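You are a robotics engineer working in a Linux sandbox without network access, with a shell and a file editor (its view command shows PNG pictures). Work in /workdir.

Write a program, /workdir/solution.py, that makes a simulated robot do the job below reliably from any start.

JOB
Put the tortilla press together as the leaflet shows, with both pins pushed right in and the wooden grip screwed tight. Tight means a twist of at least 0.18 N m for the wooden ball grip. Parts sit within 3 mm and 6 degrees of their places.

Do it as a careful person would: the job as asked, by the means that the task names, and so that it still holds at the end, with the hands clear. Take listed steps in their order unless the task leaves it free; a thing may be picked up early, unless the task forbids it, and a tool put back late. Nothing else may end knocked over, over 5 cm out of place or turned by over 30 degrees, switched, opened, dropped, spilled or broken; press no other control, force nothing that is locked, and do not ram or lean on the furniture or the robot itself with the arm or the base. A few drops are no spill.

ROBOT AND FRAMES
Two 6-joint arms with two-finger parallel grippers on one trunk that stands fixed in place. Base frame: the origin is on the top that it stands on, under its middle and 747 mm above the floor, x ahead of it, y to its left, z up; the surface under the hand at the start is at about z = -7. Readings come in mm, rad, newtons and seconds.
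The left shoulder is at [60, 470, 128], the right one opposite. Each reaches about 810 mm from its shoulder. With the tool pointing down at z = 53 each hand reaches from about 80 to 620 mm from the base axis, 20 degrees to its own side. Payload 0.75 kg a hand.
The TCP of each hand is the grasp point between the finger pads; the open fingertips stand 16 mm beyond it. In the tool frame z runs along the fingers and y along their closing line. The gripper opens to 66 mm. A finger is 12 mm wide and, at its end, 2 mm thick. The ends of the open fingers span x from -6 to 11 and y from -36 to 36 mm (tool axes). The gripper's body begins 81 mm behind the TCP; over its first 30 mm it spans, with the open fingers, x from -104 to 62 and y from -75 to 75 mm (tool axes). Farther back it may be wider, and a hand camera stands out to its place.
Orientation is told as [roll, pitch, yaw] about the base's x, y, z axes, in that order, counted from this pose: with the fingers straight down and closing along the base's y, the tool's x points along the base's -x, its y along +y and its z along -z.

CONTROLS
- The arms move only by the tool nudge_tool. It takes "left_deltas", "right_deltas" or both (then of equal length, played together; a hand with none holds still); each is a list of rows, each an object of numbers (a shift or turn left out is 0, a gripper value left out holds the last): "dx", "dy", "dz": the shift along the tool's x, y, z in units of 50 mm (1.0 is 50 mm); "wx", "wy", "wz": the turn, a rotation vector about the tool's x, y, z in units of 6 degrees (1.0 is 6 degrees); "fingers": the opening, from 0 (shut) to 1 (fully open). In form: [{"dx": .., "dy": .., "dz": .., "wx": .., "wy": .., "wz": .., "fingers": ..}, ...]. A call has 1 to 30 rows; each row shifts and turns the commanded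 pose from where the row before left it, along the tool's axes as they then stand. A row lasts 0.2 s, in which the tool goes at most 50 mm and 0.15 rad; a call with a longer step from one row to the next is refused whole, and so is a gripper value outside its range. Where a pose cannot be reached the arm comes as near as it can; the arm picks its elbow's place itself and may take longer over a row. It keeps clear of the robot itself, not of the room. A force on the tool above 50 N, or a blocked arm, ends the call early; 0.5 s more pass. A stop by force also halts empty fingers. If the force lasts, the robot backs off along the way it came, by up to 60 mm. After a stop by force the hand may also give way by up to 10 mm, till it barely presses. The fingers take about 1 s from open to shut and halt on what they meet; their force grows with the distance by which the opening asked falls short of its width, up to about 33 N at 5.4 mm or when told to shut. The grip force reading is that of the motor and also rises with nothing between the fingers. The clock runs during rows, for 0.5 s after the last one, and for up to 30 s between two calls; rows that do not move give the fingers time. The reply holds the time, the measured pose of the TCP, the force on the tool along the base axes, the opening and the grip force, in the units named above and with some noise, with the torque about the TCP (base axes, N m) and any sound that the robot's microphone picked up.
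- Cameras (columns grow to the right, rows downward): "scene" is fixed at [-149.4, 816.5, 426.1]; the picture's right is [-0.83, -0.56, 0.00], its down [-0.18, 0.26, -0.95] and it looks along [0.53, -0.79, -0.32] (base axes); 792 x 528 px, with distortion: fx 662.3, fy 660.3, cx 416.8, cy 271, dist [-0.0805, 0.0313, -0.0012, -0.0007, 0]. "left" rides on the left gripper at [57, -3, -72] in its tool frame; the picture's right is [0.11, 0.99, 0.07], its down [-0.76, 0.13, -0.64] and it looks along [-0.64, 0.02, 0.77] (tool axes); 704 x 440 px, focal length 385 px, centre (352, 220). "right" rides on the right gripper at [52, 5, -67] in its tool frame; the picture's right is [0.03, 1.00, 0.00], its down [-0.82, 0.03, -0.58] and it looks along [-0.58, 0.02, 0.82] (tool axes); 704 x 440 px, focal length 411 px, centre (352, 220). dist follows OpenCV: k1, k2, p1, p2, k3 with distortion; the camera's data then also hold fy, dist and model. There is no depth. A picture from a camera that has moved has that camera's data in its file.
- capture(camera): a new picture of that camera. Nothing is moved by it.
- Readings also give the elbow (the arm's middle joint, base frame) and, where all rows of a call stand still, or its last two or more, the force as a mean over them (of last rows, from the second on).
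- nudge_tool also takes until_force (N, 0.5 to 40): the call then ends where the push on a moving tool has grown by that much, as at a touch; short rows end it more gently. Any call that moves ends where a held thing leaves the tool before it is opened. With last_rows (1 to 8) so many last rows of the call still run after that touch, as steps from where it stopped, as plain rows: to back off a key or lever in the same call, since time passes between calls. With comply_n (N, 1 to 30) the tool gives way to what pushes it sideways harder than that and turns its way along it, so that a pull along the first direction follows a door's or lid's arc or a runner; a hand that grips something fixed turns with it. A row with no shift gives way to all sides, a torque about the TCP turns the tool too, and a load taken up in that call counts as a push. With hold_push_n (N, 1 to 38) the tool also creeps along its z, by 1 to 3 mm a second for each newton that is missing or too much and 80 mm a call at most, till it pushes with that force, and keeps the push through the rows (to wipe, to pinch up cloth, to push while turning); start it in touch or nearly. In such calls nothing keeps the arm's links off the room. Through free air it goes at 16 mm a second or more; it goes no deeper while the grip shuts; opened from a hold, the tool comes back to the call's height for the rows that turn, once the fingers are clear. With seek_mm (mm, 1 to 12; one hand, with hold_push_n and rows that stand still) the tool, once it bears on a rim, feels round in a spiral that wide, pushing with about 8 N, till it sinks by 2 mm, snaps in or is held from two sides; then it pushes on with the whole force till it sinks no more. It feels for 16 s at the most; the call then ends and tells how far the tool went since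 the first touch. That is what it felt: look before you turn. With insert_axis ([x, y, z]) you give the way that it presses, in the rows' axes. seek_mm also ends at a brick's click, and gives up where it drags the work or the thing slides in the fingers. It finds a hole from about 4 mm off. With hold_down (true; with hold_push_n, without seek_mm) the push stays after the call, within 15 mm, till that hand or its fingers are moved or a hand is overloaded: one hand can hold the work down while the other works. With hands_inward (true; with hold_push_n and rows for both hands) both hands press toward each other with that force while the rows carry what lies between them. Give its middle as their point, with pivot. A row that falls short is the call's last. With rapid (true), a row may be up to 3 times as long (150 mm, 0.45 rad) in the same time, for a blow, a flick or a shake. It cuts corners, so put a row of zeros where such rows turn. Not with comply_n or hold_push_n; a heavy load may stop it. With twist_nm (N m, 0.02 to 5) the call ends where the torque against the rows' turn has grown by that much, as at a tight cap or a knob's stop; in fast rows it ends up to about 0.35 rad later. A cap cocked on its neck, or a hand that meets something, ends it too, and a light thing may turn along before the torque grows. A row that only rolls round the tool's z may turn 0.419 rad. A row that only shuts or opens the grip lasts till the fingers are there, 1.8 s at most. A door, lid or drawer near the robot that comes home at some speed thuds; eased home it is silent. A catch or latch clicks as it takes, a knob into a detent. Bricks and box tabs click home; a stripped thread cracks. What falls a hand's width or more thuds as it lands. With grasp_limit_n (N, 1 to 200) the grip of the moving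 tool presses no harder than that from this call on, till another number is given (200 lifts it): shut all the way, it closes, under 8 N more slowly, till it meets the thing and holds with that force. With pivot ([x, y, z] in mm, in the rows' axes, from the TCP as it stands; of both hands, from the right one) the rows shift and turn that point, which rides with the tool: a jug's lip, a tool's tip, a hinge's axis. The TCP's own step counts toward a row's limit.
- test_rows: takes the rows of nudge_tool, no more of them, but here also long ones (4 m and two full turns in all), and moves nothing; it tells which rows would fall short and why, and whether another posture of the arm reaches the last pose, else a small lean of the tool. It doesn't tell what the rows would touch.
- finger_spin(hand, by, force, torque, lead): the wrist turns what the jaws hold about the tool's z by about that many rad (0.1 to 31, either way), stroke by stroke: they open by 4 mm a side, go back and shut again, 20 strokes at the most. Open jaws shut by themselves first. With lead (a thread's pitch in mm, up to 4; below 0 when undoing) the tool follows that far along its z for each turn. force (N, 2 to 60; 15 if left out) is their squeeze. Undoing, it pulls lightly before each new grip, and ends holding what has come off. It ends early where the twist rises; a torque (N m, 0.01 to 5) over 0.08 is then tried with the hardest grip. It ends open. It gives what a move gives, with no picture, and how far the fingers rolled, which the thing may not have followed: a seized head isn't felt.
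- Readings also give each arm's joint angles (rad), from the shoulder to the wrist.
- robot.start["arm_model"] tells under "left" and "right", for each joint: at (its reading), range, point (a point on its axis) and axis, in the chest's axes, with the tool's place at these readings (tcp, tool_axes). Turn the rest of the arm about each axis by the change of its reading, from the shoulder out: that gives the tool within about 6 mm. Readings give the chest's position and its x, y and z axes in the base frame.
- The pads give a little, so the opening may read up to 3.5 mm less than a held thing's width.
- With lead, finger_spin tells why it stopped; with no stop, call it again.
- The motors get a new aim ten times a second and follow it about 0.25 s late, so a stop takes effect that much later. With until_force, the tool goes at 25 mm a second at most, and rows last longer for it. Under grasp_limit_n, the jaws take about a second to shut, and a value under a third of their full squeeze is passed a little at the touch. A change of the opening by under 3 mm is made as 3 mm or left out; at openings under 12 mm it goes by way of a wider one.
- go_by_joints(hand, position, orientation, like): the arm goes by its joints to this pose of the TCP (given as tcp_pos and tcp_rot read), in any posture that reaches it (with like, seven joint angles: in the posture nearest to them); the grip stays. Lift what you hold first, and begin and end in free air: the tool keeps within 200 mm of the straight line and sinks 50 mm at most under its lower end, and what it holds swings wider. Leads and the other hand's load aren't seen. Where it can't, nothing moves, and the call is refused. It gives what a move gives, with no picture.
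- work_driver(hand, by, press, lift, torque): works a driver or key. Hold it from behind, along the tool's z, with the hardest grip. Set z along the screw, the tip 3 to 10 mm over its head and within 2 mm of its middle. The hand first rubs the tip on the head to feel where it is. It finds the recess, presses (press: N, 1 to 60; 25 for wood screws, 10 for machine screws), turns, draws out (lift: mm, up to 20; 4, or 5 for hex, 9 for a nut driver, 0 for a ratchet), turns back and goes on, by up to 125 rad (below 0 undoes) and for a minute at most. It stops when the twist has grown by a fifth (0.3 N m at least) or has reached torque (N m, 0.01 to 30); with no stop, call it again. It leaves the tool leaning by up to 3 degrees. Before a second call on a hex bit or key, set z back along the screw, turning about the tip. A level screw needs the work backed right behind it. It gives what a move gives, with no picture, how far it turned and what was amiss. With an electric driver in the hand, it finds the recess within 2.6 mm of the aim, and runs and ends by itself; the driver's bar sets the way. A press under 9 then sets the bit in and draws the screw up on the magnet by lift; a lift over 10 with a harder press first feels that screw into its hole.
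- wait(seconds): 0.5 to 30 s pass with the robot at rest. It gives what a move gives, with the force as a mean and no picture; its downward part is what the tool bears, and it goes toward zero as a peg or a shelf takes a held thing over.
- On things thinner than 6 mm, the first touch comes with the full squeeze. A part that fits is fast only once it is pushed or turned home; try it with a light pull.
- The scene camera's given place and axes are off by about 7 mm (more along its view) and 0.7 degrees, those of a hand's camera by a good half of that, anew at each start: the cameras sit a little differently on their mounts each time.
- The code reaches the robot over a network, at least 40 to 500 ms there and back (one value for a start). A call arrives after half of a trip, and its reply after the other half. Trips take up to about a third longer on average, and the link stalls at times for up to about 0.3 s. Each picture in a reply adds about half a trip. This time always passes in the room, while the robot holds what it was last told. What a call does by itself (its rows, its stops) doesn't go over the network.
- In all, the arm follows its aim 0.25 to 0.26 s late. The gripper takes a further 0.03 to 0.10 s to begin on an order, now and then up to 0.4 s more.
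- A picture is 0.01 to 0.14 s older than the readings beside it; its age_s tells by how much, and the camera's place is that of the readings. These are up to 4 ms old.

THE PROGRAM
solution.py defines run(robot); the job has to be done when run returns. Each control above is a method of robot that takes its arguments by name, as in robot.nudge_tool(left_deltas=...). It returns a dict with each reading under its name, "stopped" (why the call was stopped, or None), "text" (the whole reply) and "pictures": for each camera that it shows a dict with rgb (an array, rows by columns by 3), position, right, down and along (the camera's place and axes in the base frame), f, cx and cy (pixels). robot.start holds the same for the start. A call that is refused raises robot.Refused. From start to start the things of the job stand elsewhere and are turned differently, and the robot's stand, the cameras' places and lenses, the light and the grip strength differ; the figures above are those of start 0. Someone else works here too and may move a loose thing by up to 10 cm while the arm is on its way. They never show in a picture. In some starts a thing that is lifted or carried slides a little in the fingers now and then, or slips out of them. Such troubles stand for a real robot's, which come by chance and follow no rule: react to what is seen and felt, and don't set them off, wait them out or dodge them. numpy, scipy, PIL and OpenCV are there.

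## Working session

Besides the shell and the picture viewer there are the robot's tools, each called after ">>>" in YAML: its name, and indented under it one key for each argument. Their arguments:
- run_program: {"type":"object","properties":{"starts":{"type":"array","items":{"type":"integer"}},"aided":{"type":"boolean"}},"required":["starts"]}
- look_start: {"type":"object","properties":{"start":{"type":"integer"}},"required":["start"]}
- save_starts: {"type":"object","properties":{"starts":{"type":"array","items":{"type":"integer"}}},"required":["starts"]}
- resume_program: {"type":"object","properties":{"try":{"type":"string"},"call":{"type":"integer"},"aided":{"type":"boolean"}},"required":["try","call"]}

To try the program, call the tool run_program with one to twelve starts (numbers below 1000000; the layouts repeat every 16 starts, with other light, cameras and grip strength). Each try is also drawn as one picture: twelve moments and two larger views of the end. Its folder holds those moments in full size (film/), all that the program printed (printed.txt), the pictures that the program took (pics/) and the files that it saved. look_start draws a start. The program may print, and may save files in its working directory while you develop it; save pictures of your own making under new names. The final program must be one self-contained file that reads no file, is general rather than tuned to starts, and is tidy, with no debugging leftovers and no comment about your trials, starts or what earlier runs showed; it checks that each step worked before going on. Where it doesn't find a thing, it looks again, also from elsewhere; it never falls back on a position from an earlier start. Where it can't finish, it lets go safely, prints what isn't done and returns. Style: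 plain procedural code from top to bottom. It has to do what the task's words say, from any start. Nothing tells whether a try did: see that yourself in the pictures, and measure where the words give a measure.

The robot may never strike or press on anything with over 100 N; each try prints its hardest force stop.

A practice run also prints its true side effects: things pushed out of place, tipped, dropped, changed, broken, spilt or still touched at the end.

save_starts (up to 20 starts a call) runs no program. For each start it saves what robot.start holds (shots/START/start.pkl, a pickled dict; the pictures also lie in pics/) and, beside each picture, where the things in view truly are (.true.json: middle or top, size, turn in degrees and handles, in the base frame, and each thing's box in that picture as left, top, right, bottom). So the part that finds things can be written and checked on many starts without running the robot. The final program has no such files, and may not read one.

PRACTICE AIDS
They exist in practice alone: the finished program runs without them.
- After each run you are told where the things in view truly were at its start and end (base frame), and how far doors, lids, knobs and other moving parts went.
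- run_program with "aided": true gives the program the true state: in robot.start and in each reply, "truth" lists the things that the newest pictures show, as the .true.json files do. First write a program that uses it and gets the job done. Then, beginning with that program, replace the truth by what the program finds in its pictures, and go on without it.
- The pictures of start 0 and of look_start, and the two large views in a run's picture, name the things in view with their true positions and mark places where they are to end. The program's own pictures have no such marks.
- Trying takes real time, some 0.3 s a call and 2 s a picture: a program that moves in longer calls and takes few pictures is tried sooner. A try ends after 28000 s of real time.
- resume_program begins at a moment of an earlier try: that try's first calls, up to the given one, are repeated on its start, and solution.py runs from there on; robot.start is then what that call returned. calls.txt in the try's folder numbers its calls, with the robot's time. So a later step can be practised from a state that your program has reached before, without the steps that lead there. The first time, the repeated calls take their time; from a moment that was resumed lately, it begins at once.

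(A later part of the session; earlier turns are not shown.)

```bash
cd /workdir/dev; cat p4_look.py p5_take.py
```

```text
# ---------------------------------------------------------------- looking for a part

# Wide views for the left hand, mirrored for the right: x, y, bearing and dip in degrees.
WIDE_VIEWS = ((320, 370, -30, 70), (330, 210, -62, 70), (310, 25, -70, 55))
MORE_VIEWS = ((420, 150, -35, 55), (190, 140, -95, 65), (200, 300, -70, 80), (430, 330, -10, 60),
              (330, 510, 10, 70))


def wide_look(hand, x, y, bearing, dip):
    return look(hand, np.array([x, y * SIDE[hand], 0]), bearing * SIDE[hand] * DEG, dip * DEG, 355)


def glimpse(name, shots):
    """Notes roughly where a part lies, without trusting so small a likeness any further."""
    est, cov = dict(W["est"]), W["cov"].copy()
    if not search(name, shots):
        return False
    T, W["est"], W["cov"] = where(name), est, cov
    assume(name, T, 10, 0.05)
    return True


def survey():
    """Looks over the whole table with both hands, and learns how their cameras sit."""
    shots = {}
    for hand in HANDS:
        shots[hand] = [wide_look(hand, *view) for view in WIDE_VIEWS]
        for shot in shots[hand]:
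            see(shot, hand)
        learn_colours(hand, shots[hand])
        park(hand)
    find_board(shots["left"] + shots["right"])
    search("base", shots["right"]) or search("base", shots["left"])
    for name in PARTS[1:]:
        glimpse(name, shots[OWNER[name]])
    for hand in HANDS[::-1]:
        locate("base", hand)
    find_board(shots["left"] + shots["right"])


def look_around(name, hand):
    """Takes wide views, first with this hand and then with the other, until the part shows."""
    for eye in (hand, OTHER[hand]):
        if eye not in W["held"]:
            park(OTHER[eye])
            for views in (WIDE_VIEWS, MORE_VIEWS):
                if glimpse(name, [wide_look(eye, *view) for view in views]):
                    return
    raise Setback(f"the {name} is nowhere to be seen")


def locate(name, hand):
    """Measures a part's pose from two sides, and follows it if it isn't where it was."""
    found = name in W["est"]
    for attempt in range(5):
        if not found:
            look_around(name, hand)
        park(OTHER[hand])
        target = middle(name)
        bearing = heading(target - SHOULDER[hand]) + (0, 0, 0.3, -0.3, 0.5)[attempt]
        distance = 240 if COLOUR[name] == "not green" else 195
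        ends = 55 * where(name)[:3, 1] * (name == "lever")
        shots = [look(hand, target + side * ends, bearing + side * SIDE[hand] * 35 * DEG, dip * DEG, distance)
                 for side, dip in ((-1, 42), (1, 58))]
        if name == "base":
            loosen(name, (2, 2, 0), 0.02 * Z)
            if all([see(shot, name) for shot in shots]):
                return shots
        found = search(name, shots)
        if found and length(middle(name) - target) < 45:
            if all(fit(shot, name)[0] > GOOD_FIT for shot in shots):
                return shots
    raise Setback(f"the {name} can't be made out")


def observe(hand, target, dip=35, distance=210, room=20):
    return look(hand, target, heading(target - SHOULDER[hand]), dip * DEG, distance, room)
# ---------------------------------------------------------------- taking and laying down

EYE = {"plate": KNUCKLE, "lever": ZERO}


def seat(name):
    """The pose that a part has in the finished press."""
    if name == "grip":
        T = where("lever") @ pose(size() * (STUD_TOP * Y + BOSS_TOP * Z))
        return T @ turn(heading((inv(T) @ where(name))[:3, 0]) * Z)
    if name in PINS:
        return where("base") @ pose(size() * (HINGE[name] + (EAR_FACE + PIN_SHOULDER) * X), np.pi * Z)
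    return where("base") @ pose(size() * (HINGE[name] - EYE[name]))


def miss(name):
    """Where a part's eye, tip or neck is from its place, in the axes that it has there."""
    point = PIN_TIP if name in PINS else EYE.get(name, ZERO)
    return apply(inv(seat(name)), spot(name, point)) - size() * point


def shaft():
    return size() * (PIN_TIP[0] - PIN_SHOULDER)


def engaged(name):
    """Whether a pin's tip is in its hinge, or the grip's neck over the stud."""
    if name not in W["est"] or (name == "grip" and "lever" not in W["fitted"]):
        return False
    x, y, z = miss(name).tolist()
    if name in PINS:
        return bool(2.5 - shaft() < x < 4 and abs(y) < 2.5 and abs(z) < min(6.5, x + shaft()))
    return name == "grip" and np.hypot(x, y) < 3 and -3 < z < 7


def grasp(point, yaw, pitch):
    """The tool's pose in a part's axes: from above, leaning back by pitch from the heading yaw."""
    return pose(size() * np.array(point), yaw * DEG * Z) @ turn((180 - pitch) * DEG * Y) @ pose(-PAD)


def grasps_for(name, up):
    """How wide a part is where it is taken from its side up, and the grasps, each with its cost."""
    if name in PINS:
        return 17.8, [(abs(pitch - 24) / 15, grasp(-X, 0, pitch)) for pitch in (8, 16, 24, 30)]
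    if name == "lever" and up[2] < 0.7:
        lying = pose(-2.15 * Z, np.sign(up[0]) * np.pi / 2 * Y)
        return 12.9, [(abs(pitch) / 30, lying @ grasp((0, 135, 1.5), yaw, pitch))
                      for yaw in (90, -90) for pitch in (0, 15, -15)]
    if name in EYE:
        width, point, toward_eye = ((11.2, (0, 6, 16.8), 90) if name == "plate"
                                    else (13.2, (0, 108, -0.5), -90))
        return width, [(abs(pitch) / 30 + (yaw != toward_eye), grasp(point, yaw, pitch))
                       for yaw in (90, -90) for pitch in (0, 15, 30, -15, -30)]
    if up[2] > 0.7:
        return 31.4, [(0, grasp(21 * Z, yaw, 0) @ pose(1.5 * X)) for yaw in range(0, 360, 20)]
    if up[2] < -0.7:
        return 20.4, [(0, turn(np.pi * X) @ grasp(-5 * Z, yaw, 0)) for yaw in range(0, 360, 20)]
    lying = turn(heading(up) * Z) @ pose(3 * Z, np.pi / 2 * Y)
    return 20.4, [(0, lying @ grasp(ZERO, yaw, 0)) for yaw in (0, 180)]


def strain(hand, tool, width, posts):
    """Near zero for a pose that the arm takes with ease, and the more the tighter it gets."""
    return (30 * max(0, 0.15 - joint_margin(hand, tool, raised(tool, 40)))
            + 0.2 * max(0, 12 - room_for(hand, tool, width))
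            + 0.4 * max(0, 3 - gap_to(posts, *arm_balls(hand, tool, width)))
            + 0.02 * abs(joints_for(hand, tool)[5]))


def close_on(name, hand, hold, width, away=Z, gap=7):
    """Closes the fingers on a part that is so wide, coming from the side away. If a finger lands
    on something next to the part, they come again closer to it; a pin rolls aside for them."""
    width *= size()
    for gaps in ((gap, gap), (2.5, 2.5), (-2.5, 9), (9, -2.5))[:4 if name in PINS else 2]:
        travel(hand, pose(45 * away) @ where(name) @ hold)
        loosen(name, 1, 0.01 * Z)
        if not see(snap(hand), name):
            raise Setback(f"the {name} is no longer where it was")
        fingers(hand, width + sum(gaps))
        goal = where(name) @ hold @ pose((gaps[0] - gaps[1]) / 2 * Y)
        move(hand, pose(18 * away) @ goal, 8)
        for distance in (15, 10, 5, 0):
            settle(hand, pose(distance * away) @ goal, PAD, 2.5 if distance and min(gaps) > 3 else 1.3, 4)
        if (apply(where(hand), PAD) - apply(goal, PAD)) @ away < 4:
            break
        note('blocked', gaps, apply(where(hand), PAD) - apply(goal, PAD), force(hand))
        ease(hand)
    before = inv(where(hand)) @ where(name)
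    fingers(hand, 0, grasp_limit_n=200)
    note('closed on', name, round(opening(hand) - width, 1), apply(before @ hold, PAD) - PAD)
    if not -4.5 < opening(hand) - width < 2.5:
        fingers(hand, width + 14)
        raise Setback(f"the fingers have missed the {name}")
    pad, across = apply(before @ hold, PAD), (before @ hold)[:3, 1]
    return pose(pad * [1, 0, 1], np.cross(across, Y)) @ pose(-pad) @ before


def loosen_in_hand(name, shift, swing):
    """Allows for a held part having slid between the pads, and swung about them."""
    T = inv(W["est"][name]) @ pose(PAD)
    R = T[:3, :3]
    root = (np.block([[R, np.cross(T[:3, 3], R.T).T], [0 * R, R]])
            * [shift, shift / 3, shift, swing / 2, swing, swing / 3])
    W["cov"][SLOT[name], SLOT[name]] += root @ root.T


def note_held(name, hand, in_hand):
    assume(name, in_hand, 0, 0, hand)
    loosen_in_hand(name, 1.5, 0.04)
    W["held"][hand] = name, opening(hand)


def see_held(name, shots):
    """Fits a held part to the pictures, allowing for a bigger slide if a small one won't do."""
    for shift, swing in ((0, 0), (4, 0.15)):
        loosen_in_hand(name, shift, swing)
        if any([see(shot, name) for shot in shots]):
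            return True
    return False


def upright(name):
    return name in PINS or name not in W["est"] or bool(where(name)[2, 2] > 0.7)


def taker(name):
    """The hand that picks a part up: its usual one, unless the other is much nearer."""
    if name not in W["est"]:
        return OWNER[name]
    return min(HANDS, key=lambda hand: length(middle(name) - SHOULDER[hand])
               - (hand == OWNER[name]) * (250 if name in PINS else 40))


def worker(name):
    """The hand that fits a part. One that isn't upright is turned by passing it to the other hand."""
    hand = hand_of(name) or taker(name)
    return hand if upright(name) else OTHER[hand]


def hand_over(name):
    giver, plans = hand_of(name), []
    hand, (width, grasps) = OTHER[giver], grasps_for(name, Z)
    if name != "grip":
        grasps = [(cost + strain(hand, seat(name) @ hold, 30, obstacles(*PARTS)), hold)
                  for cost, hold in grasps]
    for tilt, spin, (cost, hold) in product((45, 90), range(0, 360, 15), grasps):
        T = (pose((290, 0, 250), SIDE[giver] * tilt * DEG * X) @ turn(spin * DEG * Z)
             @ pose(-size() * MIDDLE[name]))
        tools = {giver: tool_for(name, T), hand: T @ hold}
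        (a, a_radii), (b, b_radii) = (arm_balls(arm, tool, 40) for arm, tool in tools.items())
        gap = (np.linalg.norm(a[:, None] - b, axis=2) - a_radii[:, None] - b_radii).min()
        plans.append((min(gap, 12) / 8 - cost / 2 + sum(
            8 * min(joint_margin(arm, tool), 0.3) - 0.05 * abs(joints_for(arm, tool)[5])
            for arm, tool in tools.items()), T, hold))
    _, goal, hold = max(plans, key=lambda plan: plan[0])
    move(giver, raised(where(giver), 110), 20)
    travel(name, goal)
    fingers(hand, 66)
    travel(hand, where(name) @ pose(80 * Z) @ hold)
    loosen_in_hand(name, 1, 0.05)
    see_held(name, [snap(eye) for eye in (giver, hand)])
    in_hand = close_on(name, hand, hold, width, where(name)[:3, 2])
    del W["held"][giver]
    note_held(name, hand, in_hand)
    fingers(giver, opening(giver) + 26)
    move(giver, where(giver) @ pose(-70 * Z), 12)
    park(giver)
    see_held(name, [snap(hand)])
    mark('handed over')


def take(name):
    """Grasps a part so that it can be brought to its place, and lifts it if it lies loose."""
    hand = taker(name)
    locate(name, hand)
    (width, grasps), posts = grasps_for(name, where(name)[2, :3]), obstacles(name)
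    ends = [(where(name), posts)] + [(seat(name), posts[:0])] * (name != "grip" and upright(name))
    hold = min(grasps, key=lambda g: g[0] + sum(strain(hand, T @ g[1], width + 14, near)
                                                for T, near in ends))[1]
    W["taken from"] = where(name)
    note_held(name, hand, close_on(name, hand, hold, width))
    if not engaged(name):
        move(hand, raised(where(hand), 30), 10)
    see_held(name, [snap(hand)])
    mark(name + ' held')
    if not upright(name):
        hand_over(name)
    return hand_of(name)


def let_go(hand):
    """Opens the fingers, if they hold a part, and lifts the hand clear."""
    if hand in W["held"]:
        name, width = W["held"].pop(hand)
        attach(name, None)
        loosen(name, 2, SLANT[name] + 0.03 * Z)
        fingers(hand, width + 14)
    move(hand, raised(where(hand), 45), 12)


def see_again(name, shots, shift, swing):
    """Fits a part of the press anew, which may have shifted and swung round by about that much."""
    loosen(name, shift, swing * Z)
    return any([see(shot, name) for shot in shots])


def watch(name, shift=0.4, swing=0.015, both=False):
    """Measures the held part and the press, with its hand's camera or with both."""
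    hand = hand_of(name)
    loosen_in_hand(name, shift, swing)
    shots = [snap(eye) for eye in ((OTHER[hand], hand) if both else (hand,))]
    held, base = see_held(name, shots), see_again("base", shots, (shift, shift, 0), swing / 3)
    return held and (see_again("lever", shots, 0.2, swing / 2) if name == "grip" else base)


def bring(name, offset, view=None):
    """Carries the held part to that offset from its place, following the press if it has been
    moved. With a view (dip, distance, room) the other hand looks on."""
    eye = OTHER[hand_of(name)]
    for _ in range(3):
        travel(name, seat(name) @ offset)
        if view:
            observe(eye, spot("base", REACH[name][0] if name == "grip" else HINGE[name] + 5 * Z), *view)
        if watch(name, 2, 0.05, bool(view)):
            return
        locate("base", eye)
        park(eye)
        if awkwardness(base_state()[None], obstacles(*PARTS), name)[0] > 25:
            break
    raise Setback("the base isn't where it was")


def lower_between_ears(name):
    eye, over = size() * EYE[name], 17.5 * size() + 2.5
    bring(name, pose((over + 10) * Z), (35, 210, 20))
    for _ in range(6):
        move(name, raised(seat(name), over), 6)
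        settle(name, raised(seat(name), over), eye, (0.5, 1.2, 1.8))
        settle(name, raised(seat(name), 9), eye, (0.5, 1.2, 4), 2)
        watch(name, 0.6, 0.04, True)
        note('between', miss(name))
        if miss(name)[2] < 14 and abs(miss(name)[0]) < 2:
            move(name, raised(seat(name), 4), 3)
            settle(name, raised(seat(name), 1.5), eye, (1.5, 0.7, 1.5), 8)
            return
    raise Setback(f"the {name} doesn't go between its ears")


def lies_right(name, shots):
    """Measures the plate or the lever on the base, where it can swing a little to either side."""
    seen = see_again(name, shots, (1 + 2 * (name == "plate"), 1, 0.3), 0.03 + 0.03 * (name == "lever"))
    askew = length(rotation_of(inv(seat(name)) @ where(name)))
    note('lies', name, seen, miss(name), rotation_of(inv(seat(name)) @ where(name)) / DEG)
    return seen and (abs(miss(name)) < (2.5, 2, 2.5)).all() and askew < 5 * DEG


def inspect_press(hand):
    """Measures the base, and checks that what lies on it without a pin hasn't shifted."""
    shots = locate("base", hand)
    for name, pin in zip(EYE, PINS):
        if name in W["fitted"] and not lies_right(name, shots) and not engaged(pin):
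            W["fitted"].remove(name)
            raise Setback(f"the {name} has shifted")


def lay(name):
    hand = take(name)
    lower_between_ears(name)
    let_go(hand)
    shots = [snap(eye) for eye in (OTHER[hand], hand)]
    see_again("base", shots, 0.3, 0.003)
    if not lies_right(name, shots):
        raise Setback(f"the {name} doesn't lie in its place")
    attach(name, "base")
```

```bash
cd /workdir/dev; cat p6_slide.py p7_pins.py p8_grip.py p9_run.py
```

```text
# ---------------------------------------------------------------- making room and reach

# For each step, the point of the base that the hand works at, and how far from its shoulder it may be.
REACH = {"plate": (ZERO, 560), "first pin": (LOW_HINGE + 33 * X, 590), "lever": (ZERO, 560),
         "second pin": (TALL_HINGE + 33 * X, 590), "grip": (TALL_HINGE + STUD_TOP, 547)}
FEET_RADIUS = 85


def base_state():
    T = where("base")
    return np.array([*T[:2, 3], heading(T[:3, 0])])


def in_base_axes(states, points):
    """The points' level coordinates in the axes of a base at each of the states (x, y, yaw)."""
    turned = ((points[:, 0] - states[:, :1] + 1j * (points[:, 1] - states[:, 1:2]))
              * np.exp(-1j * states[:, 2:])) / size()
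    return turned.real, turned.imag


def crowding(states, posts):
    """By how many mm a base at each of the states is too near to other parts or the board's edge."""
    x, y = in_base_axes(states, posts)
    gap = np.minimum(np.hypot(x, y) - 81, np.hypot(x, abs(y) - 92) - 30).min(1, initial=99)
    beyond = abs(apply(inv(W["board"]), states * [1, 1, 0])[:, :2]) + 95 * size() - W["board size"]
    return 2 * ((8 - gap).clip(0) + beyond.clip(0).sum(1))


def awkwardness(states, posts, name):
    """By how many mm reach and room fall short for fitting a part. A pin has to go in along the
    arm's reach, where the arm pushes well and gives way sideways."""
    point, reach = REACH[name]
    shoulder = in_base_axes(states, SHOULDER[worker(name)][None])
    x, y = shoulder[0][:, 0] - point[0], shoulder[1][:, 0] - point[1]
    short = (size() * np.hypot(x, y) - reach).clip(0)
    if name in PINS:
        short += 2 * (abs(np.arctan2(y, x)) / DEG - 12).clip(0)
    if name in ("first pin", "grip"):
        turned = states[:, 2] - heading(W["board"][:3, 0])
        ahead = apply(inv(W["board"]), states * [1, 1, 0])[:, 0] - size() * point[1] * np.sin(turned)
        short += 0.7 * (ahead + 30 - W["board size"][0]).clip(0)
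    if name == "first pin":
        x, y = in_base_axes(states, posts[posts[:, 2] > ground() + 12])
        short += np.minimum(45 - abs(x - 68), 28 - abs(y - point[1])).max(1, initial=0)
    return short


def slide_path(change):
    """The base's states along a steady turn about one point, from where it is now."""
    angles = np.linspace(0, change[2] + 1e-6, 9)
    shifts = complex(*change[:2]) * np.expm1(1j * angles) / np.expm1(1j * angles[-1])
    return base_state() + np.c_[shifts.real, shifts.imag, angles]


def skid(changes, handle):
    """By how many mm each slide strays from how the base would trail after the handle by itself.
    That much the fingers have to force, which twists the handle out of them."""
    angles = changes[:, 2] + 1e-6
    pull = changes @ [1, 1j, 0] * 1j * angles / np.expm1(1j * angles) * np.exp(-1j * base_state()[2])
    return (abs(pull.real + FEET_RADIUS ** 2 * angles / handle[1])
            - 0.25 * np.hypot(abs(pull), FEET_RADIUS * angles)).clip(0)


def drawbacks(states, posts, steps):
    return crowding(states, posts) + sum(weight * awkwardness(states, posts, name)
                                         for weight, name in zip((1.5, 0.5, 0.5, 0.5), steps))


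def best_slide(handle, posts, steps):
    changes = np.mgrid[-160:161:10, -200:201:10, -175:180:5].reshape(3, -1).T * [1, 1, DEG]
    effort = 3 * skid(changes, handle) + 0.05 * np.linalg.norm(changes * [1, 1, 80], axis=1)
    likely = np.argsort(effort + drawbacks(base_state() + changes, posts[:0], steps))[:3000]
    costs = effort[likely] + drawbacks(base_state() + changes[likely], posts, steps)
    paths = [(costs[i], slide_path(changes[likely[i]])) for i in np.argsort(costs)[:600]]
    return min(paths, key=lambda path: path[0] + crowding(path[1][1:], posts).max())[1]


def plan_slide(posts, steps):
    """The part, hand, grasp, width and path for the slide that best suits the steps to come, by a
    free pair of ears or by the pinned lever. None if no slide helps."""
    handles = [("base", 49, HINGE[pin] + Z - X) for pin in PINS if not engaged(pin)]
    handles += [("lever", 13.2, np.array([0, 65, 53]))] * engaged("second pin")
    plans = [(drawbacks(base_state()[None], posts, steps)[0] - 5, None)]
    for name, width, handle in handles:
        states = best_slide(handle, posts, steps)
        path = [pose((x, y, ground()), yaw * Z) for x, y, yaw in states]
        for hand, yaw, pitch in product(HANDS, (90, -90), (0, 20, -20)):
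            hold = grasp(handle, yaw, pitch)
            strains = [strain(hand, T @ hold, min(66, width + 20), posts) for T in path]
            flips = abs(np.diff([joints_for(hand, T @ hold)[5] for T in path[:1] + path])) > 2
            costs = drawbacks(states, posts, steps) + 25 * np.maximum.accumulate(strains + 99 * flips) ** 2
            plans += [(costs[end] + abs(pitch) / 5 + (54 - handle[2]) / 5,
                       (name, hand, hold, width, path[1:end + 1])) for end in range(2, 9)]
    cost, plan = min(plans, key=lambda plan: plan[0])
    note('slide', base_state() / [1, 1, DEG], round(plans[0][0]), plan and (plan[1], round(plan[2][1, 3]), len(plan[4]), plan[4][-1][:2, 3], round(heading(plan[4][-1][:3, 0]) / DEG)), round(cost))
    return plan


def slide_base(name, hand, hold, width, path):
    """Slides the press along the path, by a grasp on the base or on the lever. The lever has to
    take up the play of its hinge first."""
    hinge = inv(where("base")) @ seat(name) if name == "lever" else np.eye(4)
    hold = inv(hinge) @ hold
    aside = apply(inv(where("base")) @ path[-1] @ hinge, hold[:3, 3])[0]
    grasped = hinge @ turn(-np.clip(aside / 60, -0.08, 0.08) * (name == "lever") * Z) @ hold
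    park(OTHER[hand])
    close_on(name, hand, hold, width)
    for T in path + path[-1:]:
        guide(hand, T @ grasped, 3 * Z, 8)
        if abs(opening(hand) - size() * width) > 5:
            break
    ease(hand)
    T = where(hand) @ inv(grasped)
    assume("base", pose((*T[:2, 3], ground()), heading(T[:3, 0]) * Z), (8, 8, 1), SLANT["base"] + 0.08 * Z)
    fingers(hand, size() * width + 20)
    let_go(hand)
    locate("base", hand)
    inspect_press(OTHER[hand])
    note('slid', base_state() / [1, 1, DEG])


def make_room(name):
    """Slides the press over the board until the hands have reach and room to fit this part. Before
    the lever covers the last free ears, the steps after it count too."""
    steps = STEPS[STEPS.index(name):]
    loose = [part for part in steps if not engaged(part)]
    for count in range(5):
        if all(awkwardness(base_state()[None], part_points(loose), step)[0] < 12
               for step in steps[:3 if name == "lever" else 1]):
            return
        for part in EYE:
            if part in loose and not count:
                locate(part, taker(part))
        plan = plan_slide(part_points(loose)[::2], steps[:1] if name == "plate" else steps)
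        if not plan:
            return
        slide_base(*plan)


def straighten(name):
    """Swings the pinned plate or lever into line with the base. False if it is in line already."""
    point = np.array((0, -25, 24) if name == "plate" else (0, 160, 0))
    note('in line', name, apply(inv(seat(name)), spot(name, point))[0])
    if abs(apply(inv(seat(name)), spot(name, point))[0]) < 1.7:
        return False
    hand, hold = min(product(HANDS, [grasp(point, yaw, 0) for yaw in (90, -90)]),
                     key=lambda g: strain(g[0], where(name) @ g[1], 30, obstacles(*PARTS)))
    park(OTHER[hand])
    before = inv(close_on(name, hand, hold, 12.8, gap=16))
    settle(hand, seat(name) @ before, PAD, (4, 0.5, 4), 8)
    ease(hand)
    fingers(hand, 36)
    let_go(hand)
    assume(name, inv(where("base")) @ seat(name), 1, 0.015, "base")
    return True
# ---------------------------------------------------------------- the pins

def pin_pose(name, out, roll=0):
    """A pin on its hinge's axis, that far short of being right in."""
    return seat(name) @ pose(-out * X, roll * DEG * X)


def feed(name, depth, aim):
    """Feeds the held pin's tip along a line to that depth. It never draws back to correct the
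    aim, since the joints lose their way when they turn back."""
    for _ in range(10):
        x, y, z = miss(name) + shaft() * X - aim
        if x > depth or force(hand_of(name)) @ seat(name)[:3, 0] < -15:
            return
        step = 2.5 if not -5 < x < 0 or max(abs(y), abs(z)) < 0.8 else max(0, -z)
        settle(name, pin_pose(name, shaft() - x - step) @ pose(aim), size() * PIN_TIP, (0.5, 0.7, 0.7), 1)


def enter_hinge(name, roll):
    """Aims the held pin's tip at the hole, and a little around it if it meets the rim."""
    bring(name, pose((-shaft() - 20, 0, 3), roll * DEG * X))
    for y, z in ((0, 0.4), (0, 1.3), (0, -0.6), (-0.8, 0.4), (0.8, 0.4), (0, 2.2), (0, 0.4), (0, -1.5)):
        move(name, pin_pose(name, shaft() + 15, roll), 5)
        feed(name, -7.5, (0, y, z))
        watch(name)
        feed(name, 3.5, (0, y, z))
        seen = watch(name, 1.2, 0.04)
        note('entered', miss(name) + shaft() * X)
        if seen and engaged(name):
            return
    raise Setback(f"the {name} doesn't find its hole")


def hold_down(name):
    """Presses the plate down with the free hand, as near to the pin's hinge as there is room."""
    hand, plans = OTHER[hand_of(name)], []
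    nearer = pose(miss(name)[0] * seat(name)[:3, 0])
    for (x, y), swing, pitch in product(((-35, 44), (-45, 38), (-52, 14)), range(-50, 51, 10), (35, 42)):
        at = spot("base", (x, y * np.sign(HINGE[name][1]), 30))
        T = (pose(at, (heading(at - SHOULDER[hand]) + swing * DEG) * Z)
             @ turn((180 - pitch) * DEG * Y) @ pose(-FINGERTIP))
        plans.append((min(100 * joint_margin(hand, T), 15) + 0.15 * y - 0.01 * abs(swing)
                      + min(room_for(hand, T, 0), room_for(hand, nearer @ T, 0), 12), T))
    goal = max(plans, key=lambda plan: plan[0])[1]
    note('hold down', apply(inv(where("base")) @ goal, FINGERTIP), round(room_for(hand, nearer @ goal, 0)))
    fingers(hand, 4)
    travel(hand, raised(goal, 15))
    settle(hand, raised(goal, 6), FINGERTIP, 2.5, 4)
    settle(hand, raised(goal, -3), FINGERTIP, (4, 4, 2), 1)
    for push in (18, 32):
        bear(hand, -push * Z)
    note('held', apply(inv(where("base")) @ where(hand), FINGERTIP), force(hand))


def push_home(name, roll):
    """Pushes the pin on until its head meets the ear. If it sits so tight that it takes the press
    along, the other hand holds the press. If it won't go, it is drawn out again."""
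    hand, helped, stalls, home = hand_of(name), False, 0, False
    yaw = base_state()[2]
    for _ in range(40):
        before = -miss(name)[0]
        step = 5 if before > shaft() - 18 else 8
        guide(name, pin_pose(name, max(before - step, -3), roll), 1.2 * (Y + Z), 3)
        seen = watch(name, 1.5, 0.04)
        out, push = -miss(name)[0], -force(hand) @ seat(name)[:3, 0]
        stalls = stalls + 1 if before - out < 1.2 or not seen else 0
        note('  push', miss(name), round(push), base_state() / [1, 1, DEG])
        home = seen and out < 1.3 and stalls > 0
        if home or push > 36 or stalls > 7 or not engaged(name):
            break
        if not helped and out > 1.3 and (stalls > 1 or abs(wrap(base_state()[2] - yaw)) > 2 * DEG):
            hold_down(name)
            watch(name, 1.5, 0.04)
            helped, stalls = True, 0
    ease(hand)
    if home:
        let_go(hand)
    for _ in range(0 if home else 5):
        if -miss(name)[0] < shaft() + 3:
            move(name, pin_pose(name, 20 - miss(name)[0], roll), 4)
            watch(name, 3, 0.06)
    if helped:
        ease(OTHER[hand])
        let_go(OTHER[hand])
        park(OTHER[hand])
    return home


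def check_pin(name):
    """Looks from above whether the pin's head is against the ear."""
    assume(name, inv(where("base")) @ seat(name), (3, 0.3, 0.3), 0.01, "base")
    hand = taker(name)
    park(OTHER[hand])
    loosen("base", (2, 2, 0), 0.02 * Z)
    for swing in (35, -35):
        target = spot(name, 15 * X)
        shot = look(hand, target, heading(target - SHOULDER[hand]) + swing * DEG, 62 * DEG, 185)
        if see(shot, "base") and see(shot, name):
            note('checked', name, miss(name))
            if -1.6 < miss(name)[0] < 3:
                return
    W["fitted"].discard(name)
    raise Setback(f"the {name} isn't right in")


def set_pin(name):
    hand = take(name)
    roll = min((0, 15, -15, 30, -30), key=lambda roll: abs(roll) / 40 + strain(
        hand, tool_for(name, pin_pose(name, 0, roll)), 17, obstacles(*PARTS)))
    for _ in range(2):
        if not engaged(name):
            enter_hinge(name, roll)
        if push_home(name, roll):
            check_pin(name)
            return
    if not engaged(name) and not W["fitted"] & set(STEPS[STEPS.index(name):]):
        W["fitted"].remove(STEPS[STEPS.index(name) - 1])
    raise Setback(f"the {name} doesn't go through its hinge")
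# ---------------------------------------------------------------- the grip

STROKE_END = 2.3  # how far the wrist rolls to either side
TIGHT = 0.18  # N m


def lower_on_stud():
    hand, top = hand_of("grip"), size() * (STUD_TOP[2] - BOSS_TOP)
    roll = joints_for(hand, tool_for("grip", seat("grip")))[5]
    bring("grip", pose((top + 12) * Z, roll * Z), (22, 240, 55))
    for _ in range(6):
        move("grip", raised(seat("grip"), top + 6), 5)
        settle("grip", raised(seat("grip"), top + 4), ZERO, (1.5, 1.5, 2), 6)
        watch("grip", both=True)
        settle("grip", raised(seat("grip"), top + 2), ZERO, (0.7, 0.7, 1.5))
        for height in (top - 2, top - 5, top - 8):
            settle("grip", raised(seat("grip"), height), ZERO, (0.8, 0.8, 1.2), 2)
        seen = watch("grip", 0.8, 0.04, True)
        note('on stud', miss("grip"), where("grip")[:2, 2] / DEG, W["est"]["grip"][:3, 3])
        if seen and engaged("grip"):
            return
    raise Setback("the grip doesn't go on the stud")


def roll_wrist(hand, by, step=0.4, **options):
    count = max(1, int(np.ceil(abs(by) / step)))
    W["aim"][hand] = W["aim"][hand] + by * np.r_[ZERO, Z]
    return nudge(hand, [{"wz": float(by / count / (6 * DEG))}] * count, **options)


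def twist(hand):
    """The torque against the wrist as it rolls on a little."""
    torques = []
    for _ in range(4):
        roll_wrist(hand, 0.035)
        torques.append(-where(hand)[:3, 2] @ W["reply"][hand + "_ft_torque"])
    return np.mean(torques)


def tighten(hand, idle):
    """Squeezes harder by steps until the twist is well over the mark. The pads slip before the
    thread can come to harm."""
    for squeeze in (17, 24, 200, 200):
        fingers(hand, 0, grasp_limit_n=squeeze)
        torque = twist(hand) - idle
        note('twist', squeeze, round(torque, 2), round(idle, 2))
        if torque > 1.6 * TIGHT or (squeeze > 17 and torque < 0.3 * TIGHT):
            break
    return torque


def grip_on_stud(hand):
    """Measures how far down the grip has come, with the fingers open round it."""
    loosen("grip", (0.4, 0.4, 1.5), 0.02)
    loosen("lever", 0.3, (0.003, 0, 0.015))
    loosen("base", (1, 1, 0), 0.01 * Z)
    for eye in (OTHER[hand], hand):
        shot = snap(eye)
        if [see(shot, part) for part in ("base", "lever", "grip")][-1]:
            return engaged("grip")
    return False


def screw_tight():
    """Turns the grip down stroke by stroke, with a light squeeze, and then tightens it."""
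    hand, idle, torque = hand_of("grip"), None, 0
    fingers(hand, 0, grasp_limit_n=12)
    del W["held"][hand]
    attach("grip", "lever")
    for _ in range(14):
        free = roll_wrist(hand, STROKE_END - W["joints"][hand][5], 0.2, twist_nm=0.1)
        if idle is not None and (not free or miss("grip")[2] < 0.5):
            torque = tighten(hand, idle)
        fingers(hand, 52)
        roll_wrist(hand, -STROKE_END - 0.4 - W["joints"][hand][5])
        if not grip_on_stud(hand):
            break
        note('stroke', free, miss("grip"), base_state() / [1, 1, DEG])
        if torque > 1.1 * TIGHT and miss("grip")[2] < 1.8:
            let_go(hand)
            return
        if idle is None:
            roll_wrist(hand, 0.05)
            idle = twist(hand)
        settle(hand, where("grip") @ pose(30 * size() * Z), ZERO, (1, 1, 2), 6)
        fingers(hand, 0, grasp_limit_n=12)
    raise Setback("the grip doesn't screw tight")


def screw_grip():
    take("grip")
    if not engaged("grip"):
        lower_on_stud()
    mark('on stud')
    screw_tight()
# ---------------------------------------------------------------- the job

def set_aside(name):
    """Lays a held part back where it came from, or else on a free spot of the board nearby."""
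    hand, posts, origin, plans = hand_of(name), obstacles()[::3], W["taken from"], []
    edges, places = size() * SHAPES[name]["edges"][::8, :3], [origin]
    for x, y, yaw, rest in product(range(200, 441, 40), range(0, 481, 40), range(4), RESTS[name]):
        T = resting(name, (x, y * SIDE[hand]), yaw * np.pi / 2, *rest[:2])
        places.append(raised(T, ground() - apply(T, edges)[:, 2].min()))
    for T in places:
        points, tool = apply(T, edges), tool_for(name, T)
        beyond = (abs(apply(inv(W["board"]), points)[:, :2]) + 15 - W["board size"]).max()
        plans.append((max(0, 25 - gap_to(posts * [1, 1, 0], points * [1, 1, 0], 0)) + 0.5 * max(0, beyond)
                      + 10 * strain(hand, tool, 45, posts) + 300 * max(0, 0.8 + tool[2, 2])
                      + 0.02 * length(T[:2, 3] - origin[:2, 3]), T))
    goal = min(plans, key=lambda plan: plan[0])[1]
    travel(name, raised(goal, 16))
    for height in (11, 6, 1):
        settle(name, raised(goal, height), size() * MIDDLE[name], 2, 2)


def clear_hands():
    """Eases both arms, puts down what they still hold, and takes them away from the work."""
    for hand, (name, width) in list(W["held"].items()):
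        if opening(hand) < 0.45 * width or engaged(name):
            let_go(hand)
    for hand in sorted(HANDS, key=lambda hand: hand in W["held"]):
        ease(hand)
        if hand in W["held"]:
            set_aside(W["held"][hand][0])
        elif opening(hand) > 8:
            fingers(hand, opening(hand) + 8)
        if where(hand)[2, 3] < ground() + 130:
            let_go(hand)
        park(hand)


def next_step():
    """Does the first step that is still to do. True when none is left and the pins are still in."""
    name = next((name for name in STEPS if name not in W["fitted"]), None)
    if name is None:
        for _ in range(4):
            inspect_press("right")
            if not any(straighten(part) for part in EYE):
                break
        for pin in PINS:
            check_pin(pin)
        return True
    if name not in W["est"]:
        look_around(name, OWNER[name])
    if name == "grip":
        inspect_press(worker(name))
    make_room(name)
    if name in EYE:
        lay(name)
    elif name in PINS:
        set_pin(name)
    else:
        screw_grip()
    W["fitted"].add(name)
    mark(name)
    return False


def run(robot):
    begin(robot)
    done = False
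    for attempt in range(ATTEMPTS + 2):
        try:
            if attempt:
                clear_hands()
            if attempt >= ATTEMPTS:
                break
            if "board" not in W:
                survey()
            elif not done:
                inspect_press(HANDS[attempt % 2])
            mark('base known')
            while not done:
                done = next_step()
            for hand in HANDS:
                park(hand)
            print("The tortilla press is put together.")
            return
        except (Setback, robot.Refused) as trouble:
            print(f"Setback: {trouble}.")
            mark('setback')
    print("Not fitted: " + ", ".join(name for name in STEPS if name not in W["fitted"]) + ".")
```

```bash
cd /workdir/dev; cat build.py wrap.py nt.sh ed.py; python3 build.py; ls
```

```text
# build.py [final | trial.py [run_dir mark]] -> solution.py
import sys,glob,pickle,base64,zlib
s='\n\n'.join(open(f).read() for f in sorted(glob.glob('/workdir/dev/p[0-9]_*.py')))
import re
if sys.argv[1:]==['final']: s=re.sub(r'(?m)^ *(note|mark)\(.*\n','',s)
else:
    s+=open('/workdir/dev/wrap.py').read()
    open('/workdir/dev/lib.py','w').write(s)
    if len(sys.argv)>2:
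        m=[d for d in pickle.load(open(glob.glob('/workdir/runs/'+sys.argv[2]+'*')[0]+'/log.pkl','rb')) if d['call']=='mark' and d['tag']==sys.argv[3]][-1]
        s+='\nBLOB=%r\n_N[0]=%d\n'%(base64.b64encode(zlib.compress(pickle.dumps(m['state']))),m['n']);print('resume at call',m['n'])
    if len(sys.argv)>1: s+=open(sys.argv[1]).read()
open('/workdir/solution.py','w').write(s);compile(s,'s','exec')


# ================================================================ development wrapper
import pickle as _pk, copy as _cp, traceback as _tb, time as _tm, base64 as _b64, zlib as _zl
np.set_printoptions(precision=1, suppress=True, linewidth=200)
_LOG = []
_N = [0]
def _state():
    return _cp.deepcopy({k: v for k, v in W.items() if k not in ("robot", "reply", "shots")})
class _Spy:
    def __init__(s, r): s.r = r; s.start = r.start; s.Refused = r.Refused; s.truth = r.start.get("truth")
    def __getattr__(s, name):
        def call(**kw):
            r = getattr(s.r, name)(**kw); _N[0] += 1
            d = {k: v for k, v in r.items() if k != "pictures"}
            d.update(call=name, kw=kw, n=_N[0])
            if r.get("truth"): s.truth = r["truth"]
            if name == "capture":
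                p = dict(r["pictures"][kw["camera"]]); p["rgb"] = cv2.imencode(".jpg", p["rgb"], [cv2.IMWRITE_JPEG_QUALITY, 98, cv2.IMWRITE_JPEG_SAMPLING_FACTOR, cv2.IMWRITE_JPEG_SAMPLING_FACTOR_444])[1]
                d.update(picture=p, state=_state(), reply={k: v for k, v in W["reply"].items() if k != "pictures"}, fits=[])
            else:
                ex = [l for l in r["text"].split("\n") if not l.startswith(("left_", "right_", "chest", "t:")) and "allow a turn" not in l and "mean" not in l and not l.startswith("stops so far")]
                if ex: note("!", " | ".join(ex)[:300])
            _LOG.append(d); return r
        return call
_snap, _see = snap, see
def snap(hand):
    s = _snap(hand); s["log"] = _LOG[-1]; return s
def see(shot, name, *a, **k):
    before = _state(); res = []; global fit; f0 = fit
    def f1(*a, **k): res.append(f0(*a, **k)); return res[-1]
    fit = f1
    try: ok = _see(shot, name, *a, **k)
    finally: fit = f0
    shot["log"]["fits"].append(dict(name=name, q=res[-1][0], ok=ok, before=before, est=_cp.deepcopy(res[-1][1]), parent=dict(W["parent"])))
    if not ok: note("not seen", shot["log"]["n"], name, res[-1][0])
    return ok
_TXT = []
def note(*a): _TXT.append("[%d] " % _N[0] + " ".join(("%.2f" % x if isinstance(x, float) else str(x)) for x in a))
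def mark(tag):
    _LOG.append(dict(call="mark", tag=tag, n=_N[0], state=_state())); note("==", tag, "t=%.0f" % W["reply"]["t"])
def restore(robot, blob):
    W.update(_pk.loads(_zl.decompress(_b64.b64decode(blob)))); W["robot"] = robot; W["reply"] = robot.start; W["shots"] = []
_TN = {"base": "tortilla press base", "plate": "press top plate", "lever": "press lever", "grip": "wooden ball grip", "first pin": "hinge pin", "second pin": "hinge pin"}
_TC = {"base": (0, 0, 31.2), "plate": (0, 13.5, 12.3), "lever": (0, 102.7, 3.7), "grip": (0, 0, 17.8), "first pin": (22.4, 0, 0), "second pin": (22.4, 0, 0)}
def truth(name):
    c = [t for t in (W["robot"].truth or []) if t["name"] == _TN[name]]
    if name in W["est"]: c.sort(key=lambda t: length(t["centre"] - spot(name, _TC[name])))
    return c[0] if c else None
def cheat(name):
    c = [t for t in W["robot"].start["truth"] if t["name"] == _TN[name]]
    if not c: return
    t = c[-1 if name == "second pin" else 0]
    T = pose(t["centre"], (t["yaw"] + (180 if name in PINS else 0)) * DEG * Z) @ turn((np.pi if name == "grip" and t["tilt"] > 90 else 0) * X) @ pose(-np.array(_TC[name]) * size())
    flat = name in ("base", "plate")
    assume(name, T, (8, 8, 5), (0.002, 0.002, 0.05) if flat else (0.05, 0.1, 0.05))
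def tell(*names):
    for n in names:
        t = truth(n); T = where(n)
        print("   ", n, "est", spot(n, _TC[n]), "yaw %.1f" % (heading(T[:3, 0]) / DEG), "true", t and (t["centre"], t["yaw"], t["tilt"]))
_run = globals().get("run")
def run(robot):
    spy = _Spy(robot); t0 = _tm.process_time()
    _LOG.append(dict(call="start", n=0, start={k: (v if k != "pictures" else {c: {a: b for a, b in p.items() if a != "rgb"} for c, p in v.items()}) for k, v in robot.start.items()}))
    try: (globals().get("trial") or _run)(spy)
    except Exception: print(_tb.format_exc()[-1500:])
    finally:
        mark("end"); note("cpu %.0f s" % (_tm.process_time() - t0)); open("notes.txt", "w").write("\n".join(_TXT) + "\n"); _pk.dump(_LOG, open("log.pkl", "wb"))
# nt.sh run [from to]
awk -v a=${2:-0} -v b=${3:-99999} '{n=substr($1,2)+0} n>=a && n<=b' /workdir/runs/$1*/notes.txt | sed 's/  */ /g;s/\[ /[/g' | cut -c1-130
def sub(f,a,b,n=1):
    f='/workdir/dev/'+f; s=open(f).read(); assert s.count(a)>=1,(f,a); open(f,'w').write(s.replace(a,b) if n==0 else s.replace(a,b,n))
build.py
calls.py
crop.py
ed.py
fing.py
fit0.pkl
fit0.py
fit1.py
fit2.py
geo.py
jt.py
lay.py
lib.py
models.py
mont.py
nt.sh
o_aim.py
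o_at.py
o_bias.py
o_creep.py
o_false.py
o_find.py
o_fric.py
o_hold.py
o_miss.py
o_mouth.py
o_pin.py
o_slide.py
o_tip.py
o_top.py
ov.py
p1_core.py
p2_find.py
p3_move.py
p4_look.py
p5_take.py
p6_slide.py
p7_pins.py
p8_grip.py
p9_run.py
probe_lib.py
rp.py
t1.py
t2.py
t3.py
t4.py
t_grip.py
t_id.py
t_pin.py
t_settle.py
t_survey.py
th.pkl
wrap.py
```

>>> run_program:
  starts: [44,43,32,39]
  aided: true

```text
start 44: the program ran to its end; ended at 977 s after 597 calls; force stops 0; side effects: none; picture: runs/031_start44/film.png
truly, at the start (base frame, mm): tortilla press base middle [275.0, -2.0, 39.0], turned 5.0 degrees; press top plate middle [355.0, 244.0, 19.0], turned -6.0 degrees; hinge pin middle [288.0, -336.0, 15.0], turned -176.0 degrees; press lever middle [412.0, -130.0, 19.0], turned -8.0 degrees; hinge pin middle [342.0, -271.0, 15.0], turned 23.0 degrees; wooden ball grip middle [293.0, 379.0, 25.0], turned -1.0 degrees
truly, at the end (base frame, mm): tortilla press base middle [228.0, -42.0, 39.0], turned -81.0 degrees; press top plate middle [242.0, -41.0, 40.0], turned -80.0 degrees; hinge pin middle [290.0, -346.0, 16.0], turned -176.0 degrees; press lever middle [236.0, -39.0, 54.0], turned 99.0 degrees; hinge pin middle [329.0, -38.0, 36.0], turned -81.0 degrees; wooden ball grip middle [293.0, 374.0, 25.0], turned -1.0 degrees; green drying board middle [284.0, 29.0, 9.0], turned -97.0 degrees
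Setback: the lever doesn't lie in its place.
Setback: the lever doesn't lie in its place.
Setback: the second pin doesn't go through its hinge.
Setback: the fingers have missed the lever.
Not fitted: lever, second pin, grip.

start 43: the program ran to its end; ended at 1099 s after 689 calls; force stops 0; side effects: none; picture: runs/031_start43/film.png
truly, at the start (base frame, mm): tortilla press base middle [288.0, -23.0, 35.0], turned 66.0 degrees; press top plate middle [302.0, 226.0, 15.0], turned 69.0 degrees; hinge pin middle [224.0, -220.0, 11.0], turned -110.0 degrees; press lever middle [244.0, -141.0, 22.0], turned -106.0 degrees; hinge pin middle [299.0, -317.0, 11.0], turned 117.0 degrees; wooden ball grip middle [443.0, 427.0, 12.0], turned 9.0 degrees
truly, at the end (base frame, mm): tortilla press base middle [214.0, 16.0, 35.0], turned -103.0 degrees; press top plate middle [228.0, 12.0, 36.0], turned -103.0 degrees; hinge pin middle [312.0, -19.0, 32.0], turned -102.0 degrees; press lever middle [220.0, 15.0, 63.0], turned -103.0 degrees; hinge pin middle [111.0, 28.0, 59.0], turned -104.0 degrees; wooden ball grip middle [322.0, -9.0, 84.0], turned 13.0 degrees; green drying board middle [265.0, 8.0, 5.0], turned -99.0 degrees
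Setback: the plate has shifted.
Setback: the first pin isn't right in.
The tortilla press is put together.

start 32: the program ran to its end; ended at 877 s after 515 calls; force stops 0; side effects: none; picture: runs/031_start32/film.png
truly, at the start (base frame, mm): tortilla press base middle [298.0, -46.0, 34.0], turned -80.0 degrees; press top plate middle [251.0, 152.0, 15.0], turned 121.0 degrees; hinge pin middle [330.0, -316.0, 17.0], turned -80.0 degrees; press lever middle [335.0, -199.0, 22.0], turned 102.0 degrees; hinge pin middle [422.0, -388.0, 11.0], turned -157.0 degrees; wooden ball grip middle [351.0, 331.0, 20.0], turned -158.0 degrees; window sash middle [690.0, 624.0, 568.0], turned to 0.0 degrees (shut 0.0, open 80.0)
truly, at the end (base frame, mm): tortilla press base middle [259.0, 29.0, 34.0], turned -104.0 degrees; press top plate middle [272.0, 24.0, 34.0], turned -103.0 degrees; hinge pin middle [163.0, 41.0, 56.0], turned -103.0 degrees; press lever middle [264.0, 27.0, 59.0], turned -104.0 degrees; hinge pin middle [351.0, -5.0, 31.0], turned -104.0 degrees; wooden ball grip middle [360.0, 3.0, 79.0], turned -39.0 degrees; green drying board middle [311.0, -40.0, 5.0], turned -80.0 degrees; tortilla press leaflet middle [567.0, 38.0, 125.0], turned -80.0 degrees
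truly, parts that move: window sash turns from 0 (shut) to 80 (open) degrees: 0 at the start, 0 to 0 on the way, 0 at the end
The tortilla press is put together.

start 39: the program ran to its end; ended at 742 s after 523 calls; force stops 0; side effects: none; picture: runs/031_start39/film.png
truly, at the start (base frame, mm): tortilla press base middle [314.0, -23.0, 38.0], turned -80.0 degrees; press top plate middle [271.0, 191.0, 17.0], turned -125.0 degrees; hinge pin middle [389.0, -360.0, 13.0], turned 44.0 degrees; press lever middle [408.0, -178.0, 24.0], turned 119.0 degrees; hinge pin middle [467.0, -353.0, 13.0], turned 98.0 degrees; wooden ball grip middle [265.0, 430.0, 13.0], turned 166.0 degrees; window sash middle [660.0, 652.0, 569.0], turned to 0.0 degrees (shut 0.0, open 80.0)
truly, at the end (base frame, mm): tortilla press base middle [290.0, 22.0, 38.0], turned -113.0 degrees; press top plate middle [304.0, 16.0, 39.0], turned -113.0 degrees; hinge pin middle [382.0, -31.0, 35.0], turned -113.0 degrees; press lever middle [296.0, 21.0, 66.0], turned -113.0 degrees; hinge pin middle [189.0, 54.0, 62.0], turned -112.0 degrees; wooden ball grip middle [394.0, -21.0, 87.0], turned -100.0 degrees; green drying board middle [316.0, -24.0, 6.0], turned -77.0 degrees
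truly, parts that move: window sash turns from 0 (shut) to 80 (open) degrees: 0 at the start, 0 to 0 on the way, 0 at the end
Setback: the lever has slipped from the fingers.
Setback: the lever doesn't lie in its place.
The tortilla press is put together.
```

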